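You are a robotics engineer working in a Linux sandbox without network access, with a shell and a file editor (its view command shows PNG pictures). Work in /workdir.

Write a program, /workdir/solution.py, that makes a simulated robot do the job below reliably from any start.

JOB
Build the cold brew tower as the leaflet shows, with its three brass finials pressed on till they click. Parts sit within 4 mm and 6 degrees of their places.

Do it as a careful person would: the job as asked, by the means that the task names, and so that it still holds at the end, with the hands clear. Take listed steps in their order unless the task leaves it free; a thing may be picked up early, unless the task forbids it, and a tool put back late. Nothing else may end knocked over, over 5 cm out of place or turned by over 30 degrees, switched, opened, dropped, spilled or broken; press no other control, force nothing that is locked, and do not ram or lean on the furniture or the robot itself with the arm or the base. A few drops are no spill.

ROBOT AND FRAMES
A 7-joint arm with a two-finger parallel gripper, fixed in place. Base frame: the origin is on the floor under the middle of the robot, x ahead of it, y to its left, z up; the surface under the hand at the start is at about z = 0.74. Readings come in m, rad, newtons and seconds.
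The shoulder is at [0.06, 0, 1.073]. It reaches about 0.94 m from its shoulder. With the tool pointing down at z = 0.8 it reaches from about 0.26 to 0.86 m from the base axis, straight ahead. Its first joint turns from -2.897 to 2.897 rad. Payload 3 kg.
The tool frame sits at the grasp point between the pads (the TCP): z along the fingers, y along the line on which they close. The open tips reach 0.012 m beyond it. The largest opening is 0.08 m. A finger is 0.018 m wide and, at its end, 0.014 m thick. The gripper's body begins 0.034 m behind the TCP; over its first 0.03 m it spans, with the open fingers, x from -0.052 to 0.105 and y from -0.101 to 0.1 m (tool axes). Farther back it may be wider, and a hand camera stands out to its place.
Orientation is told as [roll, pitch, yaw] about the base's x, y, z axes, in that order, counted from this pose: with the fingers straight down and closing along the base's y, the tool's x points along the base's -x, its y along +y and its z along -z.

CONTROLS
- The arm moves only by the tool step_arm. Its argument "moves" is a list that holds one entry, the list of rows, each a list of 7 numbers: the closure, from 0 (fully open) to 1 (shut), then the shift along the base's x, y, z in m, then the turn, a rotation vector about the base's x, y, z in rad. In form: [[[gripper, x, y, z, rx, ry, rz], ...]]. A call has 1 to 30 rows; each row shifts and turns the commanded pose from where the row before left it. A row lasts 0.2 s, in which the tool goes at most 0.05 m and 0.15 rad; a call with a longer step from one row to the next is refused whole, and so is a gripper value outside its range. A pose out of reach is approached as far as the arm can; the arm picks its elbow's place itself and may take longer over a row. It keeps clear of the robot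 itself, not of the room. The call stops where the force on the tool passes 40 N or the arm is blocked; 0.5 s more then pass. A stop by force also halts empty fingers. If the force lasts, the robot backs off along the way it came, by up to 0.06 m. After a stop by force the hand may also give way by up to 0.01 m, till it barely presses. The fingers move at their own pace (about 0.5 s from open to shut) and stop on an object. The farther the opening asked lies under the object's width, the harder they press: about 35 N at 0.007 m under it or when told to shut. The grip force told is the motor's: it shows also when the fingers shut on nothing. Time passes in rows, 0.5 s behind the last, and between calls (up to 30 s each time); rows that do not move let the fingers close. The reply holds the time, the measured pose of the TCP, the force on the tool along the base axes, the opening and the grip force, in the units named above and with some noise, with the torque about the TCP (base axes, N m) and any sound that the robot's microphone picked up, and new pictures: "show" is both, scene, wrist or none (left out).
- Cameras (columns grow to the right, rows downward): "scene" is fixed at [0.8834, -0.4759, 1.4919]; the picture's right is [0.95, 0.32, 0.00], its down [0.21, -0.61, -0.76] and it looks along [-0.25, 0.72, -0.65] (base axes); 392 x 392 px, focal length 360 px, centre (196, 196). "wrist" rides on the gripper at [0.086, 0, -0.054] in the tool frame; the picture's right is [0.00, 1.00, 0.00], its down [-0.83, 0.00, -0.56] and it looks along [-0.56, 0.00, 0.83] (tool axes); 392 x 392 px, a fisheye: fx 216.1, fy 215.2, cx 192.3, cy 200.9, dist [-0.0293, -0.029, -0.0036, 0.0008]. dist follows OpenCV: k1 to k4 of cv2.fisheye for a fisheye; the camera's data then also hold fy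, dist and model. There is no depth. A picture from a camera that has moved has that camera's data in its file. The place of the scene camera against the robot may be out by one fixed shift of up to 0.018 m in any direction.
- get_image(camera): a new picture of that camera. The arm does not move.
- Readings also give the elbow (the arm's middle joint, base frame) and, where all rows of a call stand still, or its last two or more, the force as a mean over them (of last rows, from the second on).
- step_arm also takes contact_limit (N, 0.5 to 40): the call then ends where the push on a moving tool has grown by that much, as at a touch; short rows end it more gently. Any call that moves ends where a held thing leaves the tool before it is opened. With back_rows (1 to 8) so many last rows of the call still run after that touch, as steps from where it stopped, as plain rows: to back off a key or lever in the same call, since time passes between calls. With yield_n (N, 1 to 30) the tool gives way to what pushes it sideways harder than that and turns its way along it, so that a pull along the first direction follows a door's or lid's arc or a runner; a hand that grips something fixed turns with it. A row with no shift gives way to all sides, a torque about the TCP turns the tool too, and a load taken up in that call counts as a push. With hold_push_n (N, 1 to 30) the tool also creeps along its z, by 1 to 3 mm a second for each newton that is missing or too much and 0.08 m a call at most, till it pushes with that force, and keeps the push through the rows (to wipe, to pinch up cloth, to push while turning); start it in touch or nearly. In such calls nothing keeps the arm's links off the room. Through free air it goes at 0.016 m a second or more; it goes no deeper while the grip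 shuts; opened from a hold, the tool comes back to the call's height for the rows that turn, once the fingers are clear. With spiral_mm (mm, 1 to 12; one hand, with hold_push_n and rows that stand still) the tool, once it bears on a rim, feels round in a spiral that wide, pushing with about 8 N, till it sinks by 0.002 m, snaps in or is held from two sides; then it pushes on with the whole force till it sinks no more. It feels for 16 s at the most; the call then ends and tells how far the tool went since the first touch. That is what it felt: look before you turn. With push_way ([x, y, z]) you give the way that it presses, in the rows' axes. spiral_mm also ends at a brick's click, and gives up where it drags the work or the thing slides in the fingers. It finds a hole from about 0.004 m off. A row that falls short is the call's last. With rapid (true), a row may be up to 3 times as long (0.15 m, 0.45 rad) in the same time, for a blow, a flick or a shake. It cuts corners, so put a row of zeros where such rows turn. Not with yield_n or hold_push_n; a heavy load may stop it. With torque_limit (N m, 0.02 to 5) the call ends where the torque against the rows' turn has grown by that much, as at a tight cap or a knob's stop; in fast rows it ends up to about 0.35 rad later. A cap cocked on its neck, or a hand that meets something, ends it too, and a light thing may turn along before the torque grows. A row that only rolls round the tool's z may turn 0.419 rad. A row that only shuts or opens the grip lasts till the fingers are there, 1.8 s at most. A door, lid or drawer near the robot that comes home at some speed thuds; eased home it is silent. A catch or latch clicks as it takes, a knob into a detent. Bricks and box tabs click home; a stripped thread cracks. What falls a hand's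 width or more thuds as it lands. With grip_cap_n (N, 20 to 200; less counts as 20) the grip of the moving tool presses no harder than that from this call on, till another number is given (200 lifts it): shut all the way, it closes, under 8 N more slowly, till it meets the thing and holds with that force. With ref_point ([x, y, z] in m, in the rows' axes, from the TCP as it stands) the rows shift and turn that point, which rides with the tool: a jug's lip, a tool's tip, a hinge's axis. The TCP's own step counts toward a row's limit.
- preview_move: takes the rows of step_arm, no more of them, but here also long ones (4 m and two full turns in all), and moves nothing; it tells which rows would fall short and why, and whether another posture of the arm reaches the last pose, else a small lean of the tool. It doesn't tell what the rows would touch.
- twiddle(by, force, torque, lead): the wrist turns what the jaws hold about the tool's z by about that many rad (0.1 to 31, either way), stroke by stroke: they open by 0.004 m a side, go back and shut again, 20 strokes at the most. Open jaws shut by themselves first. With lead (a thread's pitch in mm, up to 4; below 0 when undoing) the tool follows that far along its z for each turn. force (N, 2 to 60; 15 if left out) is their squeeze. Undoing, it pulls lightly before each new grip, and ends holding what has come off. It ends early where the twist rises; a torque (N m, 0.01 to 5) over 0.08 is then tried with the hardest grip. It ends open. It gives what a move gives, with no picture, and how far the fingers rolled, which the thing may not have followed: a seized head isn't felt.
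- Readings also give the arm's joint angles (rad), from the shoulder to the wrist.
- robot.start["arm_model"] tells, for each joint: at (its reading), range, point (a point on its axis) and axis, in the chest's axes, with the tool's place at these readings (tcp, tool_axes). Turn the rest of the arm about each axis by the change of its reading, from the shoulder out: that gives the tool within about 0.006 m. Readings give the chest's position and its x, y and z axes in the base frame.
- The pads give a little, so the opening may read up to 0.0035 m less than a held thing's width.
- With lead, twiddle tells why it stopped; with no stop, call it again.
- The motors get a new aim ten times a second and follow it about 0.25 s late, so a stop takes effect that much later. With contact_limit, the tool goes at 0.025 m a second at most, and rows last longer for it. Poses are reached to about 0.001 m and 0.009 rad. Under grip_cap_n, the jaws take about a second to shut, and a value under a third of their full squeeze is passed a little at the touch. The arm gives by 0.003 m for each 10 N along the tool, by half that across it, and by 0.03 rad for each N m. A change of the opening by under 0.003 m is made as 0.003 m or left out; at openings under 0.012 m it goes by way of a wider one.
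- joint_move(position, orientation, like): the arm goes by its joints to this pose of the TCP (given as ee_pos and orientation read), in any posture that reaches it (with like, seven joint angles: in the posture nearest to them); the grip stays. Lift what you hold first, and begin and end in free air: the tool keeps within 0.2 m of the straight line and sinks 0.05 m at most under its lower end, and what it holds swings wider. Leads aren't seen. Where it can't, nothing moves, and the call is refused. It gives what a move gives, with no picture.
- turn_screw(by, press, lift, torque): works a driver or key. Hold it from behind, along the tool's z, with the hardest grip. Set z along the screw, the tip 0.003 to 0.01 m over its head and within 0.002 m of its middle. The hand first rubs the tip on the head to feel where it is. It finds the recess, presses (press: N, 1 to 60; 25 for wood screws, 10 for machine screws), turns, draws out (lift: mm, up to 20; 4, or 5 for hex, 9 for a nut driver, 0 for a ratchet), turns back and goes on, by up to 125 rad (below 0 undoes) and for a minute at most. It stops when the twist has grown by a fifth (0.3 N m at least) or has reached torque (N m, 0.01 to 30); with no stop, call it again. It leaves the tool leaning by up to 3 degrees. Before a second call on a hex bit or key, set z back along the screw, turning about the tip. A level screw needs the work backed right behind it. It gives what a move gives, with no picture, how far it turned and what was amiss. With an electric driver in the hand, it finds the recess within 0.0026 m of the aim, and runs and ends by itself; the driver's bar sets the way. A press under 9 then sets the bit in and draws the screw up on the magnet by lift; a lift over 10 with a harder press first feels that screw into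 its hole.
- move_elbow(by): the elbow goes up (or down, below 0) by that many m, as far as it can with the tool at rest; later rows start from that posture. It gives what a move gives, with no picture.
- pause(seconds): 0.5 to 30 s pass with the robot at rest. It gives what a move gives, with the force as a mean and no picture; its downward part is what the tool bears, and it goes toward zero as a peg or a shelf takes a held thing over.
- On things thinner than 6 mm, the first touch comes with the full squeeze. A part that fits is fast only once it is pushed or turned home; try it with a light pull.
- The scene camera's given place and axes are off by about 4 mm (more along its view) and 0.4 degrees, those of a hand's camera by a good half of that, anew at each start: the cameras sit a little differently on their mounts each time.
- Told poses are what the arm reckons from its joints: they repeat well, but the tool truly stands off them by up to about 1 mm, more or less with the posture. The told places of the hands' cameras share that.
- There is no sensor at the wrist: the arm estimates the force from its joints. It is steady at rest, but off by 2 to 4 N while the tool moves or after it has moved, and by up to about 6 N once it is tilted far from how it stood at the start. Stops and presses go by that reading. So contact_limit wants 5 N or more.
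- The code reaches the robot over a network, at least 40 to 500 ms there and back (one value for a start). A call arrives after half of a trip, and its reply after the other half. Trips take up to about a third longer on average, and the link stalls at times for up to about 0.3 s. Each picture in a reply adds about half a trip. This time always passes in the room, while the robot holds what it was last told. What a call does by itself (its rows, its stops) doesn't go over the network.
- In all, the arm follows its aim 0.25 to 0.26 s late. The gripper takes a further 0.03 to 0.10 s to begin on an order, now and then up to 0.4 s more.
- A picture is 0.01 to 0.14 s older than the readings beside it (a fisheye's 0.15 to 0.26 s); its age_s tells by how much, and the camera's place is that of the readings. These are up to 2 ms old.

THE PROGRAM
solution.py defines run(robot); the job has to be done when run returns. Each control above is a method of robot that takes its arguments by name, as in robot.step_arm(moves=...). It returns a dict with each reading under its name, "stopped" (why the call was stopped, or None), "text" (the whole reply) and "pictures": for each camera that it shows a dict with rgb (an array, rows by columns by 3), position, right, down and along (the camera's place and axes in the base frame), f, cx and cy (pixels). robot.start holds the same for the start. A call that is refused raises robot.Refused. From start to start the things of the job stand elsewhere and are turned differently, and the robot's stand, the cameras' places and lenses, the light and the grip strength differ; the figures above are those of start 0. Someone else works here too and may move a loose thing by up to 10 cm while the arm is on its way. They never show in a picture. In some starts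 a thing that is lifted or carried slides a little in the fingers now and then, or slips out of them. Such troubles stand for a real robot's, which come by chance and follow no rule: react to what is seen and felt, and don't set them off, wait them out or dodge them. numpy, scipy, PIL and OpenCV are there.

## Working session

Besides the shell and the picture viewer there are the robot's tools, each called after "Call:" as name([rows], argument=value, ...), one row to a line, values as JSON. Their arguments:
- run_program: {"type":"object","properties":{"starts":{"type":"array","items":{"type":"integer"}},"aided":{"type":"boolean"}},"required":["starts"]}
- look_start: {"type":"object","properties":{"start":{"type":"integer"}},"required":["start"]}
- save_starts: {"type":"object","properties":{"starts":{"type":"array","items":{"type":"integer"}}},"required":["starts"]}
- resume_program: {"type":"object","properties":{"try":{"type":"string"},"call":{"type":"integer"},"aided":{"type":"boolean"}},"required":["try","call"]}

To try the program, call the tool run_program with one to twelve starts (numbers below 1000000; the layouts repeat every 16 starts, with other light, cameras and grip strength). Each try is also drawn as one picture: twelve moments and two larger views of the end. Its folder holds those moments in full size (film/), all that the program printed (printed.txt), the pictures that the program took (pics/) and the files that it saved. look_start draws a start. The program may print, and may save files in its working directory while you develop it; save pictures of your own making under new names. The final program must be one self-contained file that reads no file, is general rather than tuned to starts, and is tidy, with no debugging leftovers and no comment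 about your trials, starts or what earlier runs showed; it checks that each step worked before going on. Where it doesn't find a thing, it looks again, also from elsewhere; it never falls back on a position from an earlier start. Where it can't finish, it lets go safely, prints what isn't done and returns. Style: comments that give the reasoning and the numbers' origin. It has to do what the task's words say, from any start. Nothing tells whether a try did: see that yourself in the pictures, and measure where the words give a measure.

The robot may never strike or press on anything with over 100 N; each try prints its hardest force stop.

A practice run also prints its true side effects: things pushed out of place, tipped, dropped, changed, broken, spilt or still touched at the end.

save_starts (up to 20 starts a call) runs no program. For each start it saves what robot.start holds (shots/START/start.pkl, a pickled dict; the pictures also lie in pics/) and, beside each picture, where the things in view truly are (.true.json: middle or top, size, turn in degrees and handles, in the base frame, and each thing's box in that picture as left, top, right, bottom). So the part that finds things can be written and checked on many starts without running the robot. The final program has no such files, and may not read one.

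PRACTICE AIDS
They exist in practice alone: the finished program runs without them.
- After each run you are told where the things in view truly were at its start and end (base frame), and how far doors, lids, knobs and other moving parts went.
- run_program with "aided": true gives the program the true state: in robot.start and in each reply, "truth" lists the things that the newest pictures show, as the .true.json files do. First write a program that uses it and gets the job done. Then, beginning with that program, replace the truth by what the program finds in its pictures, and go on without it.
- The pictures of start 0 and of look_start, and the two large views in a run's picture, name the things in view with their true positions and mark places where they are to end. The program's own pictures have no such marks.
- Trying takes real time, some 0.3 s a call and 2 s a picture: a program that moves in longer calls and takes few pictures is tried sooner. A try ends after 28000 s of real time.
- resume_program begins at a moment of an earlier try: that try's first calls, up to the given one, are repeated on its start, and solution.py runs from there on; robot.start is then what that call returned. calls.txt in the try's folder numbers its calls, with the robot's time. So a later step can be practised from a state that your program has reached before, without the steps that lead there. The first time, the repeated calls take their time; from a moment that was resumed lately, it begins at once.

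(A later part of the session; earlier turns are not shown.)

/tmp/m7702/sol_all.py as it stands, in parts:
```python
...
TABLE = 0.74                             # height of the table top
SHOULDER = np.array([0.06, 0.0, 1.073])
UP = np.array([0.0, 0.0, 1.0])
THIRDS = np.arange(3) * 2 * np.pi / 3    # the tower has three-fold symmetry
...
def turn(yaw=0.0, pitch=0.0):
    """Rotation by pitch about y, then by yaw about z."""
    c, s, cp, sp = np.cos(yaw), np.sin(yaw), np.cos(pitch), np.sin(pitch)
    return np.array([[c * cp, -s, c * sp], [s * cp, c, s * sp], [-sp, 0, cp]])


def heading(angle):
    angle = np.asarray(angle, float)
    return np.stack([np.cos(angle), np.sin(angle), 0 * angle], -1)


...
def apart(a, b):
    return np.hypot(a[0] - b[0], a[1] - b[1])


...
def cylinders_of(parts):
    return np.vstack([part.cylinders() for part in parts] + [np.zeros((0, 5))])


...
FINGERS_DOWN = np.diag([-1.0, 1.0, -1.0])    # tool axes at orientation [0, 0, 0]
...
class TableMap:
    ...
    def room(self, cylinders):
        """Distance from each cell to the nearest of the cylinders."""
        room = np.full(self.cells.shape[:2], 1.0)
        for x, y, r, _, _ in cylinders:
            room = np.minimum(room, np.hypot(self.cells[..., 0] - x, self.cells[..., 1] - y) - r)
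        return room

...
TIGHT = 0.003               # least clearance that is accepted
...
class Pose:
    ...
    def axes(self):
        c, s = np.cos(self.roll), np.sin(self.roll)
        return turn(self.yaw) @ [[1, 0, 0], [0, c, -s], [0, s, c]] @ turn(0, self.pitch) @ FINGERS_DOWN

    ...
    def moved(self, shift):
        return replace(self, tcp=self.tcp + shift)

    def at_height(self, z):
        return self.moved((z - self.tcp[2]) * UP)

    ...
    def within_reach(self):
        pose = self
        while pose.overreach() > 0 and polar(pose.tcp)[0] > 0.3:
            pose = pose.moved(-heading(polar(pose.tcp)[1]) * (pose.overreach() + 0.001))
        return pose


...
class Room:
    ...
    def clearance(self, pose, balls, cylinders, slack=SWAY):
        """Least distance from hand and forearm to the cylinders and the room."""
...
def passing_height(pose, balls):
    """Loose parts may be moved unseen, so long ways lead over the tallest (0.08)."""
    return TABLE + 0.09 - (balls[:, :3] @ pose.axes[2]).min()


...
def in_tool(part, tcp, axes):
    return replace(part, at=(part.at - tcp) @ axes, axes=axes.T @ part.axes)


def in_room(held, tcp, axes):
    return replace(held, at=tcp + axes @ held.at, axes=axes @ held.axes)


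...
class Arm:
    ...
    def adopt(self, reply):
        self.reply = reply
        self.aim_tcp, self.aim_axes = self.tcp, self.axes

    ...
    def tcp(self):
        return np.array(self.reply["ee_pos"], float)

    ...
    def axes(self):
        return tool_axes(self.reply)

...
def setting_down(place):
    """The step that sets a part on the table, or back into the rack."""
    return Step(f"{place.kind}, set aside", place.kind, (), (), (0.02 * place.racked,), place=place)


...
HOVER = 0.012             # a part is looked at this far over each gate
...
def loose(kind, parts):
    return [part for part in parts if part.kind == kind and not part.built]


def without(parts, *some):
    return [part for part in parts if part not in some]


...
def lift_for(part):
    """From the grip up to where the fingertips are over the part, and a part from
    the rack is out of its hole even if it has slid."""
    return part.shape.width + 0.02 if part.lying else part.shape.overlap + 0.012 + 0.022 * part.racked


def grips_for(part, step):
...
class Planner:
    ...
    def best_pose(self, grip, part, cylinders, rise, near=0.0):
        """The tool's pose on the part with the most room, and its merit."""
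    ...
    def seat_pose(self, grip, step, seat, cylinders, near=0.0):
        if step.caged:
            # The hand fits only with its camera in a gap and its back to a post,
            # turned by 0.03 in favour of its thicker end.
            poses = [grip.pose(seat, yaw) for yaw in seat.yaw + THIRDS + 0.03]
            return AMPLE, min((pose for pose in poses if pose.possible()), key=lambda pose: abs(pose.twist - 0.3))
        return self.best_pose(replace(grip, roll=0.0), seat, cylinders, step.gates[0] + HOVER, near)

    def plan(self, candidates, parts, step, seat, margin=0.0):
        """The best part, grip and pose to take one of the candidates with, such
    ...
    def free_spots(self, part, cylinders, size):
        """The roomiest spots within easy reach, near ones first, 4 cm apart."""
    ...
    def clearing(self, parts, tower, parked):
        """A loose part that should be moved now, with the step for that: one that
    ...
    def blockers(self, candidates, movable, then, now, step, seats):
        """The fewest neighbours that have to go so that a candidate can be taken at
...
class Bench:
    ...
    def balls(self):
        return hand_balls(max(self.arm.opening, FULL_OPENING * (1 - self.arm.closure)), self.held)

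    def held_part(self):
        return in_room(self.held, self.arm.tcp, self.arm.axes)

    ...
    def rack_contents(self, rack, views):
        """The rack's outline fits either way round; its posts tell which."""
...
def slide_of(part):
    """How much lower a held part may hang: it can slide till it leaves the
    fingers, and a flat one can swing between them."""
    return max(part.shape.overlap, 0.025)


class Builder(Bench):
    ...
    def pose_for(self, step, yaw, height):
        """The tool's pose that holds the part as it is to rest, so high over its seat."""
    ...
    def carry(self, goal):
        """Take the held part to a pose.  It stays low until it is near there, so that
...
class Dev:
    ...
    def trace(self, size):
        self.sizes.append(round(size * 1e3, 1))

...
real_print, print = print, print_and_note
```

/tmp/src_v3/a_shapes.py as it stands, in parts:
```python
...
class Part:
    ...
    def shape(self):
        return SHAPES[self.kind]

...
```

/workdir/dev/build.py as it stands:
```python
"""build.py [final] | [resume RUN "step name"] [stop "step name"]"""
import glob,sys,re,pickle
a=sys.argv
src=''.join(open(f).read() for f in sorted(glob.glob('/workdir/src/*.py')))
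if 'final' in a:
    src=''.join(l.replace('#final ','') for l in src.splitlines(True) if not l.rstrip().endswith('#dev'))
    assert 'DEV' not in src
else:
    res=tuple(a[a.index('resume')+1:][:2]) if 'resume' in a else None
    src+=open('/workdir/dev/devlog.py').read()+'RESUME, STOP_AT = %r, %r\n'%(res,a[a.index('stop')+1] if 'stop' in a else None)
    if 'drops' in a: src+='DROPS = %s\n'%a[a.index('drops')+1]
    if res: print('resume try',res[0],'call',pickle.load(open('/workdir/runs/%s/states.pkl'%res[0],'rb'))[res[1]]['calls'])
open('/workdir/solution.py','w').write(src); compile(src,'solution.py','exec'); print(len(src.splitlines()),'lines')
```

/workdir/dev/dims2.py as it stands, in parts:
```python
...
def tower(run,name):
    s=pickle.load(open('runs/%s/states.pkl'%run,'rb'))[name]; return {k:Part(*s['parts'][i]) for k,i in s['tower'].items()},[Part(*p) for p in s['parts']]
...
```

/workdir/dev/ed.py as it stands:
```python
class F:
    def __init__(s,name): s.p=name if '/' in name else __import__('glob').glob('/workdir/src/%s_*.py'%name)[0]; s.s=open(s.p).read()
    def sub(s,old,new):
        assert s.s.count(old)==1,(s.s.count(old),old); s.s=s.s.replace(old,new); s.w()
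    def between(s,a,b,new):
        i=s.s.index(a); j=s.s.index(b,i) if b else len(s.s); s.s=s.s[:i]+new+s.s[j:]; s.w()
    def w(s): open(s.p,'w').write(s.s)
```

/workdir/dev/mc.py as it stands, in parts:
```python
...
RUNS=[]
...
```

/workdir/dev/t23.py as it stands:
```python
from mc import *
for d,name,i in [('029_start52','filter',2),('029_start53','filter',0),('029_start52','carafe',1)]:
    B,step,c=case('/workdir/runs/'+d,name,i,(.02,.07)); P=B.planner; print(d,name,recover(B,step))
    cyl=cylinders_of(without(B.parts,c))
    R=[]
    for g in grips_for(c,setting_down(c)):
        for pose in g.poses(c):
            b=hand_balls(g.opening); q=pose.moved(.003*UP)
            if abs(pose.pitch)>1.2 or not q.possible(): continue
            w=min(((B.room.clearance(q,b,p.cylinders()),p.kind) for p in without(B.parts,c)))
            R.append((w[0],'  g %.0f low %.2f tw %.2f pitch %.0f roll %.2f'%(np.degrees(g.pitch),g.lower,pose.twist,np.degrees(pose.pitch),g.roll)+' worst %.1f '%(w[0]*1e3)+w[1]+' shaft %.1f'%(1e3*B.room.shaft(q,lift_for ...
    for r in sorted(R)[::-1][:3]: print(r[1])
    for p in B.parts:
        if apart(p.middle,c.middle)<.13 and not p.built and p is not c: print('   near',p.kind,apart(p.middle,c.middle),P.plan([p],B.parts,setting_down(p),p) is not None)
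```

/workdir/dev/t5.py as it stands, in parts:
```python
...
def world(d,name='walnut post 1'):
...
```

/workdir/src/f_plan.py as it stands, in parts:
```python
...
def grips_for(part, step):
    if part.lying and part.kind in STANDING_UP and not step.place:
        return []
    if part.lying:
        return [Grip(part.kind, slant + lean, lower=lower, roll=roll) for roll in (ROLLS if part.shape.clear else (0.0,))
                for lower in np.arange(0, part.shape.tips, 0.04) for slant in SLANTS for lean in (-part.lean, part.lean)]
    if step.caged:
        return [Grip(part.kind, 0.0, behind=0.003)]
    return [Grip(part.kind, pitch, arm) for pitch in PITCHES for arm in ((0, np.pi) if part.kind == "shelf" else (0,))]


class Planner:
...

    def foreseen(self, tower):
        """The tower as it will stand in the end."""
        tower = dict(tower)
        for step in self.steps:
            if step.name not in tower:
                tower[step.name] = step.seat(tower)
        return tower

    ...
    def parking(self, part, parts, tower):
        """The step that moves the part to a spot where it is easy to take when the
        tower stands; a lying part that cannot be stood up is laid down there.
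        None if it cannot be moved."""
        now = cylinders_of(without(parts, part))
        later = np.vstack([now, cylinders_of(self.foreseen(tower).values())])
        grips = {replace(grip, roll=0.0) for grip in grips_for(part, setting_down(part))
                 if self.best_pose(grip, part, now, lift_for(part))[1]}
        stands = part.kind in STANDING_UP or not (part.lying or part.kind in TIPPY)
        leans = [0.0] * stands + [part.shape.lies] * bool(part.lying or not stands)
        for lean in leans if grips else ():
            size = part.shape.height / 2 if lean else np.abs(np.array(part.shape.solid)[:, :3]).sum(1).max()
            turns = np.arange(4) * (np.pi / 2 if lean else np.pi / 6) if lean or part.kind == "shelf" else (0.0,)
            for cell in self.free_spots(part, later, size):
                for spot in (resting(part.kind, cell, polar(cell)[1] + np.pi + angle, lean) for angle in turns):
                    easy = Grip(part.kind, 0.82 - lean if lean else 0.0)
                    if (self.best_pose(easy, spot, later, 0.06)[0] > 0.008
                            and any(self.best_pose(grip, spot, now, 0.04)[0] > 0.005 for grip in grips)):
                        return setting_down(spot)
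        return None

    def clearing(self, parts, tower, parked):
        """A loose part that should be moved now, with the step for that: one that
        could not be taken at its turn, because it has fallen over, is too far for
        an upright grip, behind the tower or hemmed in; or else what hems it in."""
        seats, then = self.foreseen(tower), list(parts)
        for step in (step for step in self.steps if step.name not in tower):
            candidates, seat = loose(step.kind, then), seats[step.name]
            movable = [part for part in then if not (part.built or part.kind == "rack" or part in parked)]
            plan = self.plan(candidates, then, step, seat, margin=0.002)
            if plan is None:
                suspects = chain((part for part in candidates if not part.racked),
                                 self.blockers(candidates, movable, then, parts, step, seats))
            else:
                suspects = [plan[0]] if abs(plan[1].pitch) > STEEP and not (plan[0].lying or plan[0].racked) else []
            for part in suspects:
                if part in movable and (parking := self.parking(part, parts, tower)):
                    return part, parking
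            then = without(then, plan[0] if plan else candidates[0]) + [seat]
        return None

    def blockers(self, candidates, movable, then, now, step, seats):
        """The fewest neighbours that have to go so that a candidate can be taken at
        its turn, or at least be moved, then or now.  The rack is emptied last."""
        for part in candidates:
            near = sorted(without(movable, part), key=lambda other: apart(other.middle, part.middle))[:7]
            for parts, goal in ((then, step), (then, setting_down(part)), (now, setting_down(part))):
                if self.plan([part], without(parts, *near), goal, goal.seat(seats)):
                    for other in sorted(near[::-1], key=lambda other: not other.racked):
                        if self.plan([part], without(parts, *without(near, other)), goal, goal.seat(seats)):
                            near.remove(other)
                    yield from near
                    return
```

```bash
cd /workdir/dev; python3 - <<'EOF'
from ed import F
f=F('f')
f.sub("np.arange(0, part.shape.tips, 0.04)","np.arange(0, part.shape.tips - 0.0015, 0.025 + 0.02 * part.shape.clear)")
f.sub('''        grips = {replace(grip, roll=0.0) for grip in grips_for(part, setting_down(part))
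                 if self.best_pose(grip, part, now, lift_for(part))[1]}
''','''        grips = {replace(grip, roll=0.0) for grip in self.lifting(part, parts)}
        kept_free = np.vstack([later, cylinders_of(other for other in without(parts, part) if other.lying) + [0, 0, 0.1, 0, 0]])
''')
f.sub("self.free_spots(part, later, size)","self.free_spots(part, kept_free, size)")
f.sub('''    def foreseen(self, tower):''','''    def lifting(self, part, parts):
        """The grips that can at least lift the part from among the others."""
        cylinders = cylinders_of(without(parts, part))
        return (grip for grip in grips_for(part, setting_down(part)) if self.best_pose(grip, part, cylinders, lift_for(part))[1])

    def foreseen(self, tower):''')
f.sub("self.blockers(candidates, movable, then, parts, step, seats))","self.blockers(candidates, movable, then, parts, step, seat))")
f.between('    def blockers(self',None,'''    def blockers(self, candidates, movable, then, now, step, seat):
        """The fewest neighbours that have to go so that a candidate can be taken at
        its turn, or at least be moved, then or now.  The rack is emptied last."""
        for part in candidates:
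            near = sorted(without(movable, part), key=lambda other: apart(other.middle, part.middle))[:7]
            for frees in (lambda gone: self.plan([part], without(then, *gone), step, seat),
                          lambda gone: any(self.lifting(part, without(then, *gone))),
                          lambda gone: any(self.lifting(part, without(now, *gone)))):
                if frees(near):
                    for other in sorted(near[::-1], key=lambda other: not other.racked):
                        if frees(without(near, other)):
                            near.remove(other)
                    yield from near
                    return
''')
EOF
python3 t23.py | grep -v "^  "; export OMP_NUM_THREADS=1 OPENBLAS_NUM_THREADS=1; for h in 0 1; do timeout 500 python3 mc.py $h 3 'finial 1;finial 3;walnut post 1;walnut post 3;beech post 1;needle' "(.03,.25)" > /tmp/mc$h.txt 2>&1 & done; wait; cat /tmp/mc?.txt | cut -c1-4 | sort | uniq -c; grep -h -v ^OK /tmp/mc?.txt | cut -c1-170
```

```text
029_start52 filter (True, ['filter p-101 L', 'filter p-53'])
029_start53 filter (True, ['water glass p0', 'filter p71'])
029_start52 carafe (True, ['water glass p-10', 'carafe p75'])
      5     
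      3   Fi
     44 FAIL
      1 Inde
     60 OK  
      1 Trac
FAIL 029_start48 finial 1 0 r 0.62 dbase 0.11 rel -0.7 t 3 []
FAIL 029_start48 walnut post 1 0 r 0.89 dbase 0.45 rel -3.0 t 16 ['beech post p0', 'beech post p-10', 'filter p-34', 'blue lid p-18']
FAIL 029_start48 walnut post 1 2 r 0.98 dbase 0.44 rel -2.7 t 11 ['filter p-34', 'blue lid p-18']
FAIL 029_start48 walnut post 3 1 r 0.91 dbase 0.48 rel 2.4 t 5 []
FAIL 029_start48 walnut post 3 2 r 0.91 dbase 0.41 rel -2.8 t 5 []
FAIL 029_start48 beech post 1 0 r 0.89 dbase 0.34 rel -1.0 t 4 []
FAIL 029_start48 beech post 1 2 r 0.96 dbase 0.54 rel 2.7 t 4 []
FAIL 029_start48 needle 0 r 0.83 dbase 0.41 rel -1.7 t 1 []
FAIL 029_start48 needle 1 r 0.90 dbase 0.46 rel -0.5 t 1 []
FAIL 029_start48 needle 2 r 0.96 dbase 0.57 rel 1.8 t 1 []
FAIL 029_start50 finial 1 1 r 0.88 dbase 0.39 rel -2.8 t 2 []
FAIL 029_start50 finial 1 2 r 0.87 dbase 0.41 rel -1.7 t 2 []
FAIL 029_start50 finial 3 1 r 0.86 dbase 0.37 rel -2.3 t 1 []
FAIL 029_start50 finial 3 2 r 0.93 dbase 0.52 rel -1.5 t 1 []
FAIL 029_start50 walnut post 1 0 r 0.98 dbase 0.47 rel 0.8 t 21 ['finial p0', 'water glass p-26', 'blue lid p0']
FAIL 029_start50 walnut post 1 1 r 0.86 dbase 0.35 rel 1.5 t 21 ['finial p0', 'water glass p-26', 'blue lid p0']
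FAIL 029_start50 walnut post 1 2 r 1.02 dbase 0.50 rel -2.3 t 20 ['finial p0', 'water glass p-26', 'blue lid p0']
FAIL 029_start50 walnut post 3 0 r 0.99 dbase 0.48 rel -0.4 t 5 []
FAIL 029_start50 walnut post 3 1 r 0.90 dbase 0.41 rel 1.4 t 5 []
FAIL 029_start50 walnut post 3 2 r 0.94 dbase 0.49 rel 2.3 t 5 []
FAIL 029_start50 beech post 1 2 r 0.83 dbase 0.32 rel 1.1 t 4 []
FAIL 029_start50 needle 0 r 0.86 dbase 0.48 rel -0.8 t 1 []
FAIL 029_start50 needle 1 r 0.75 dbase 0.21 rel -0.2 t 1 []
FAIL 029_start50 needle 2 r 0.87 dbase 0.34 rel 2.7 t 1 []
FAIL 029_start52 walnut post 1 2 r 0.91 dbase 0.42 rel -1.7 t 7 []
FAIL 029_start52 walnut post 3 2 r 0.94 dbase 0.42 rel -1.6 t 6 []
FAIL 029_start52 beech post 1 2 r 0.74 dbase 0.28 rel -1.3 t 5 []
FAIL 029_start52 needle 0 r 0.95 dbase 0.42 rel -2.0 t 1 []
FAIL 029_start54 finial 1 1 r 0.49 dbase 0.11 rel 0.2 t 3 []
FAIL 029_start54 finial 3 2 r 0.45 dbase 0.13 rel 1.2 t 1 []
FAIL 029_start54 walnut post 1 0 r 0.94 dbase 0.43 rel -0.4 t 6 ['coaster p0']
FAIL 029_start54 walnut post 3 0 r 1.01 dbase 0.53 rel -0.5 t 5 []
FAIL 029_start54 walnut post 3 1 r 0.88 dbase 0.34 rel 0.8 t 5 []
FAIL 029_start54 needle 2 r 0.84 dbase 0.30 rel 0.8 t 1 []
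FAIL 029_start56 finial 1 2 r 0.61 dbase 0.21 rel 2.7 t 3 []
FAIL 029_start56 finial 3 2 r 0.63 dbase 0.13 rel 2.6 t 1 []
FAIL 029_start56 walnut post 1 1 r 0.93 dbase 0.36 rel -0.1 t 10 ['water glass p0']
FAIL 029_start56 walnut post 1 2 r 0.92 dbase 0.31 rel -3.1 t 13 ['needle p-50 L', 'beech post p0', 'water glass p0']
FAIL 029_start56 walnut post 3 1 r 0.90 dbase 0.40 rel -0.3 t 7 ['beech post p0', 'beech post p0']
FAIL 029_start56 beech post 1 1 r 0.88 dbase 0.26 rel -2.3 t 4 []
FAIL 029_start56 needle 1 r 0.93 dbase 0.29 rel -1.4 t 1 []
FAIL 029_start56 needle 2 r 0.82 dbase 0.17 rel 1.6 t 1 []
FAIL 029_start58 walnut post 1 0 r 0.92 dbase 0.43 rel 1.0 t 10 ['blue lid p0']
FAIL 029_start49 finial 3 2 r 0.67 dbase 0.17 rel 2.5 t 1 []
Traceback (most recent call last):
  File "/workdir/dev/mc.py", line 41, in <module>
    ok,out=recover(B,step)
           ~~~~~~~^^^^^^^^
  File "/workdir/dev/mc.py", line 23, in recover
    c=P.clearing(B.parts,B.tower,B.parked)
  File "/tmp/m7726/sol_all.py", line 1414, in clearing
    then = without(then, plan[0] if plan else candidates[0]) + [seat]
                                              ~~~~~~~~~~^^^
IndexError: list index out of range
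```

```bash
cd /workdir/dev; python3 - <<'EOF'
from ed import F
f=F('f')
f.sub("then = without(then, plan[0] if plan else candidates[0]) + [seat]","then = without(then, *(plan or candidates)[:1]) + [seat]")
f=F('g')
f.sub('''        self.parts = [base, rack, *self.rack_contents(rack, views)]
''','''        self.parts = [base, rack, *self.rack_contents(rack, views)]
        # The hole farthest from the rack is filled first, so no post has to be lifted over another.
        base.axes = turn(max(base.yaw + THIRDS, key=lambda yaw: heading(yaw) @ (base.at - rack.at)))
''')
f=F('h')
f.sub('''        start, balls, cylinders = self.arm.pose, self.balls(), cylinders_of(self.parts)
        low = max(start.tcp[2], passing_height(start, balls), passing_height(goal, balls))
''','''        start, balls, cylinders = self.arm.pose, self.balls(), cylinders_of(self.parts)
        low = max(start.tcp[2], passing_height(start, balls), passing_height(goal, balls))
        if self.haunts[0].racked and apart(start.tcp, goal.tcp) > 0.11:
            # A post leaves the rack on the robot's side, through a gap in the other row.
            rack = loose("rack", self.parts)[0]
            across = rack.axes[:, 1] * np.sign(rack.axes[:, 1] @ (SHOULDER - rack.at))
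            way = (0.085 - (self.held_part().at - rack.at) @ across) * across
            if all(self.room.clearance(start.at_height(low).moved(share * way), balls, cylinders) > TIGHT
                   for share in np.linspace(0, 1, 12)):
                self.follow([start.at_height(low)] * 2 + [start := start.at_height(low).moved(way)], step=0.02)
''')
EOF
cat > t24.py <<'EOF'
"""heights of the held part's foot along the carries (dry run)"""
from mc import *
class Fake(Builder):
    def follow(s,path,**k):
        for q in path:
            s.trace.append((in_room(s.held,q.tcp,q.axes).at,s.room.clearance(q,s.balls(),cylinders_of(s.parts))))
        if path: s.setp(path[-1])
    def setp(s,q): s.arm.adopt(dict(ee_pos=q.tcp,orientation=Rotation.from_matrix(q.axes@FINGERS_DOWN).as_euler('xyz'),opening=s.op))
for d in RUNS[int(sys.argv[1]):16:2]:
    B=world(d); B.__class__=Fake; P=B.planner; B.arm.straighten=lambda:None; out=[]
    base,rack=B.tower['base'],loose('rack',B.parts)[0]; base.axes=turn(max(base.yaw + THIRDS, key=lambda yaw: heading(yaw) @ (base.at - rack.at)))
    for _ in range(10):
        c=P.clearing(B.parts,B.tower,B.parked)
        if c is None: break
        p,st=c; B.parts.remove(p); B.parts.append(st.place); B.parked.append(st.place)
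    for st in B.steps:
        seat=st.seat(B.tower); pl=P.plan(loose(st.kind,B.parts),B.parts,st,seat)
        if pl is None: out.append('NONE '+st.name); break
        p,g,pose=pl; B.parts.remove(p); B.op=p.shape.width; B.arm.closure=1; B.grip=g; B.haunts=[p]; B.held=in_tool(p,pose.tcp,pose.axes); B.setp(pose.moved(lift_for(p)*UP)); B.trace=[]
        _,q=P.seat_pose(g,st,seat,cylinders_of(B.parts)); goal=B.pose_for(st,q.yaw,st.gates[0]+HOVER).moved(slide_of(B.held)*UP).within_reach()
        B.carry(goal); T=np.array([t[0] for t in B.trace]); far=np.hypot(*(T-seat.at)[:,:2].T)>.22
        out.append('%s %.0f/%.0f c%.0f'%(st.name[0]+st.name[-1],1e3*((T[far,2].max() if far.any() else 0)-TABLE),1e3*(T[:,2].max()-TABLE),1e3*min(t[1] for t in B.trace)))
        B.held=None; B.parts.append(seat); B.tower[st.name]=seat
    print(d[-2:],'; '.join(o for o in out if o[0] in 'wbnN' and o[1] not in 'ds'),flush=True)
EOF
export OMP_NUM_THREADS=1 OPENBLAS_NUM_THREADS=1; for h in 0 1; do python3 t24.py $h > /tmp/o$h.txt 2>&1 & done; wait; cat /tmp/o0.txt /tmp/o1.txt
```

```text
48 w1 114/114 c31; w2 114/114 c31; w3 114/114 c32; b1 110/274 c31; b2 224/224 c31; b3 110/224 c32; ne 367/367 c32
50 w1 114/114 c31; w2 114/114 c31; w3 114/114 c32; b1 110/274 c31; b2 110/224 c31; b3 110/224 c32; ne 367/367 c32
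52 w1 114/114 c32; w2 114/114 c32; w3 114/114 c32; b1 110/249 c27; b2 224/224 c32; b3 249/249 c28; ne 367/367 c32
54 w1 114/114 c26; w2 114/114 c31; w3 114/114 c32; b1 110/274 c25; b2 110/224 c31; b3 110/224 c32; ne 100/367 c28
56 w1 114/114 c31; w2 114/114 c31; w3 114/114 c32; b1 274/274 c31; b2 110/224 c25; b3 110/224 c32; ne 318/367 c32
58 w1 114/114 c31; w2 114/114 c30; w3 114/114 c32; b1 110/274 c31; b2 -740/224 c31; b3 224/224 c32; ne 100/367 c22
76 w1 114/114 c32; w2 114/114 c32; w3 114/114 c32; b1 110/274 c31; b2 110/224 c32; b3 110/224 c32; ne 367/367 c32
78 w1 114/114 c31; w2 114/114 c27; w3 114/114 c32; b1 110/274 c31; b2 110/224 c32; b3 110/224 c32; ne -740/367 c32
49 w1 114/114 c31; w2 114/114 c31; w3 114/114 c32; b1 110/249 c26; b2 224/224 c31; b3 110/224 c30; NONE water glass
51 w1 114/114 c31; w2 114/114 c31; w3 164/164 c30; b1 110/249 c29; b2 110/249 c28; b3 110/224 c32; ne -740/367 c32
53 w1 114/114 c31; w2 114/114 c31; w3 114/114 c32; b1 110/274 c31; b2 110/224 c32; b3 110/224 c32; ne 100/367 c32
55 w1 114/114 c31; w2 114/114 c31; w3 114/114 c32; b1 110/274 c31; b2 224/224 c31; b3 110/224 c32; ne 100/367 c32
57 w1 114/114 c31; w2 164/164 c29; w3 114/114 c32; b1 110/274 c27; b2 110/224 c31; b3 110/224 c32; ne 367/367 c32
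75 w1 114/114 c32; w2 114/114 c29; w3 114/114 c32; b1 110/274 c28; b2 110/224 c32; b3 -740/224 c32; ne 100/367 c32
77 w1 114/114 c32; w2 114/114 c32; w3 114/114 c32; b1 110/274 c32; b2 110/224 c32; b3 224/224 c30; ne 367/367 c32
79 w1 139/139 c25; w2 114/114 c31; w3 164/164 c26; b1 110/274 c31; b2 110/224 c31; b3 110/224 c32; ne 100/367 c32
```

```bash
cd /workdir; python3 dev/build.py drops '{"walnut post 2":[(3,16)],"carafe":[(3,7)],"grounds glass":[(3,7)],"filter":[(3,7)],"water glass":[(3,7)]}'
```

```text
2281 lines
```

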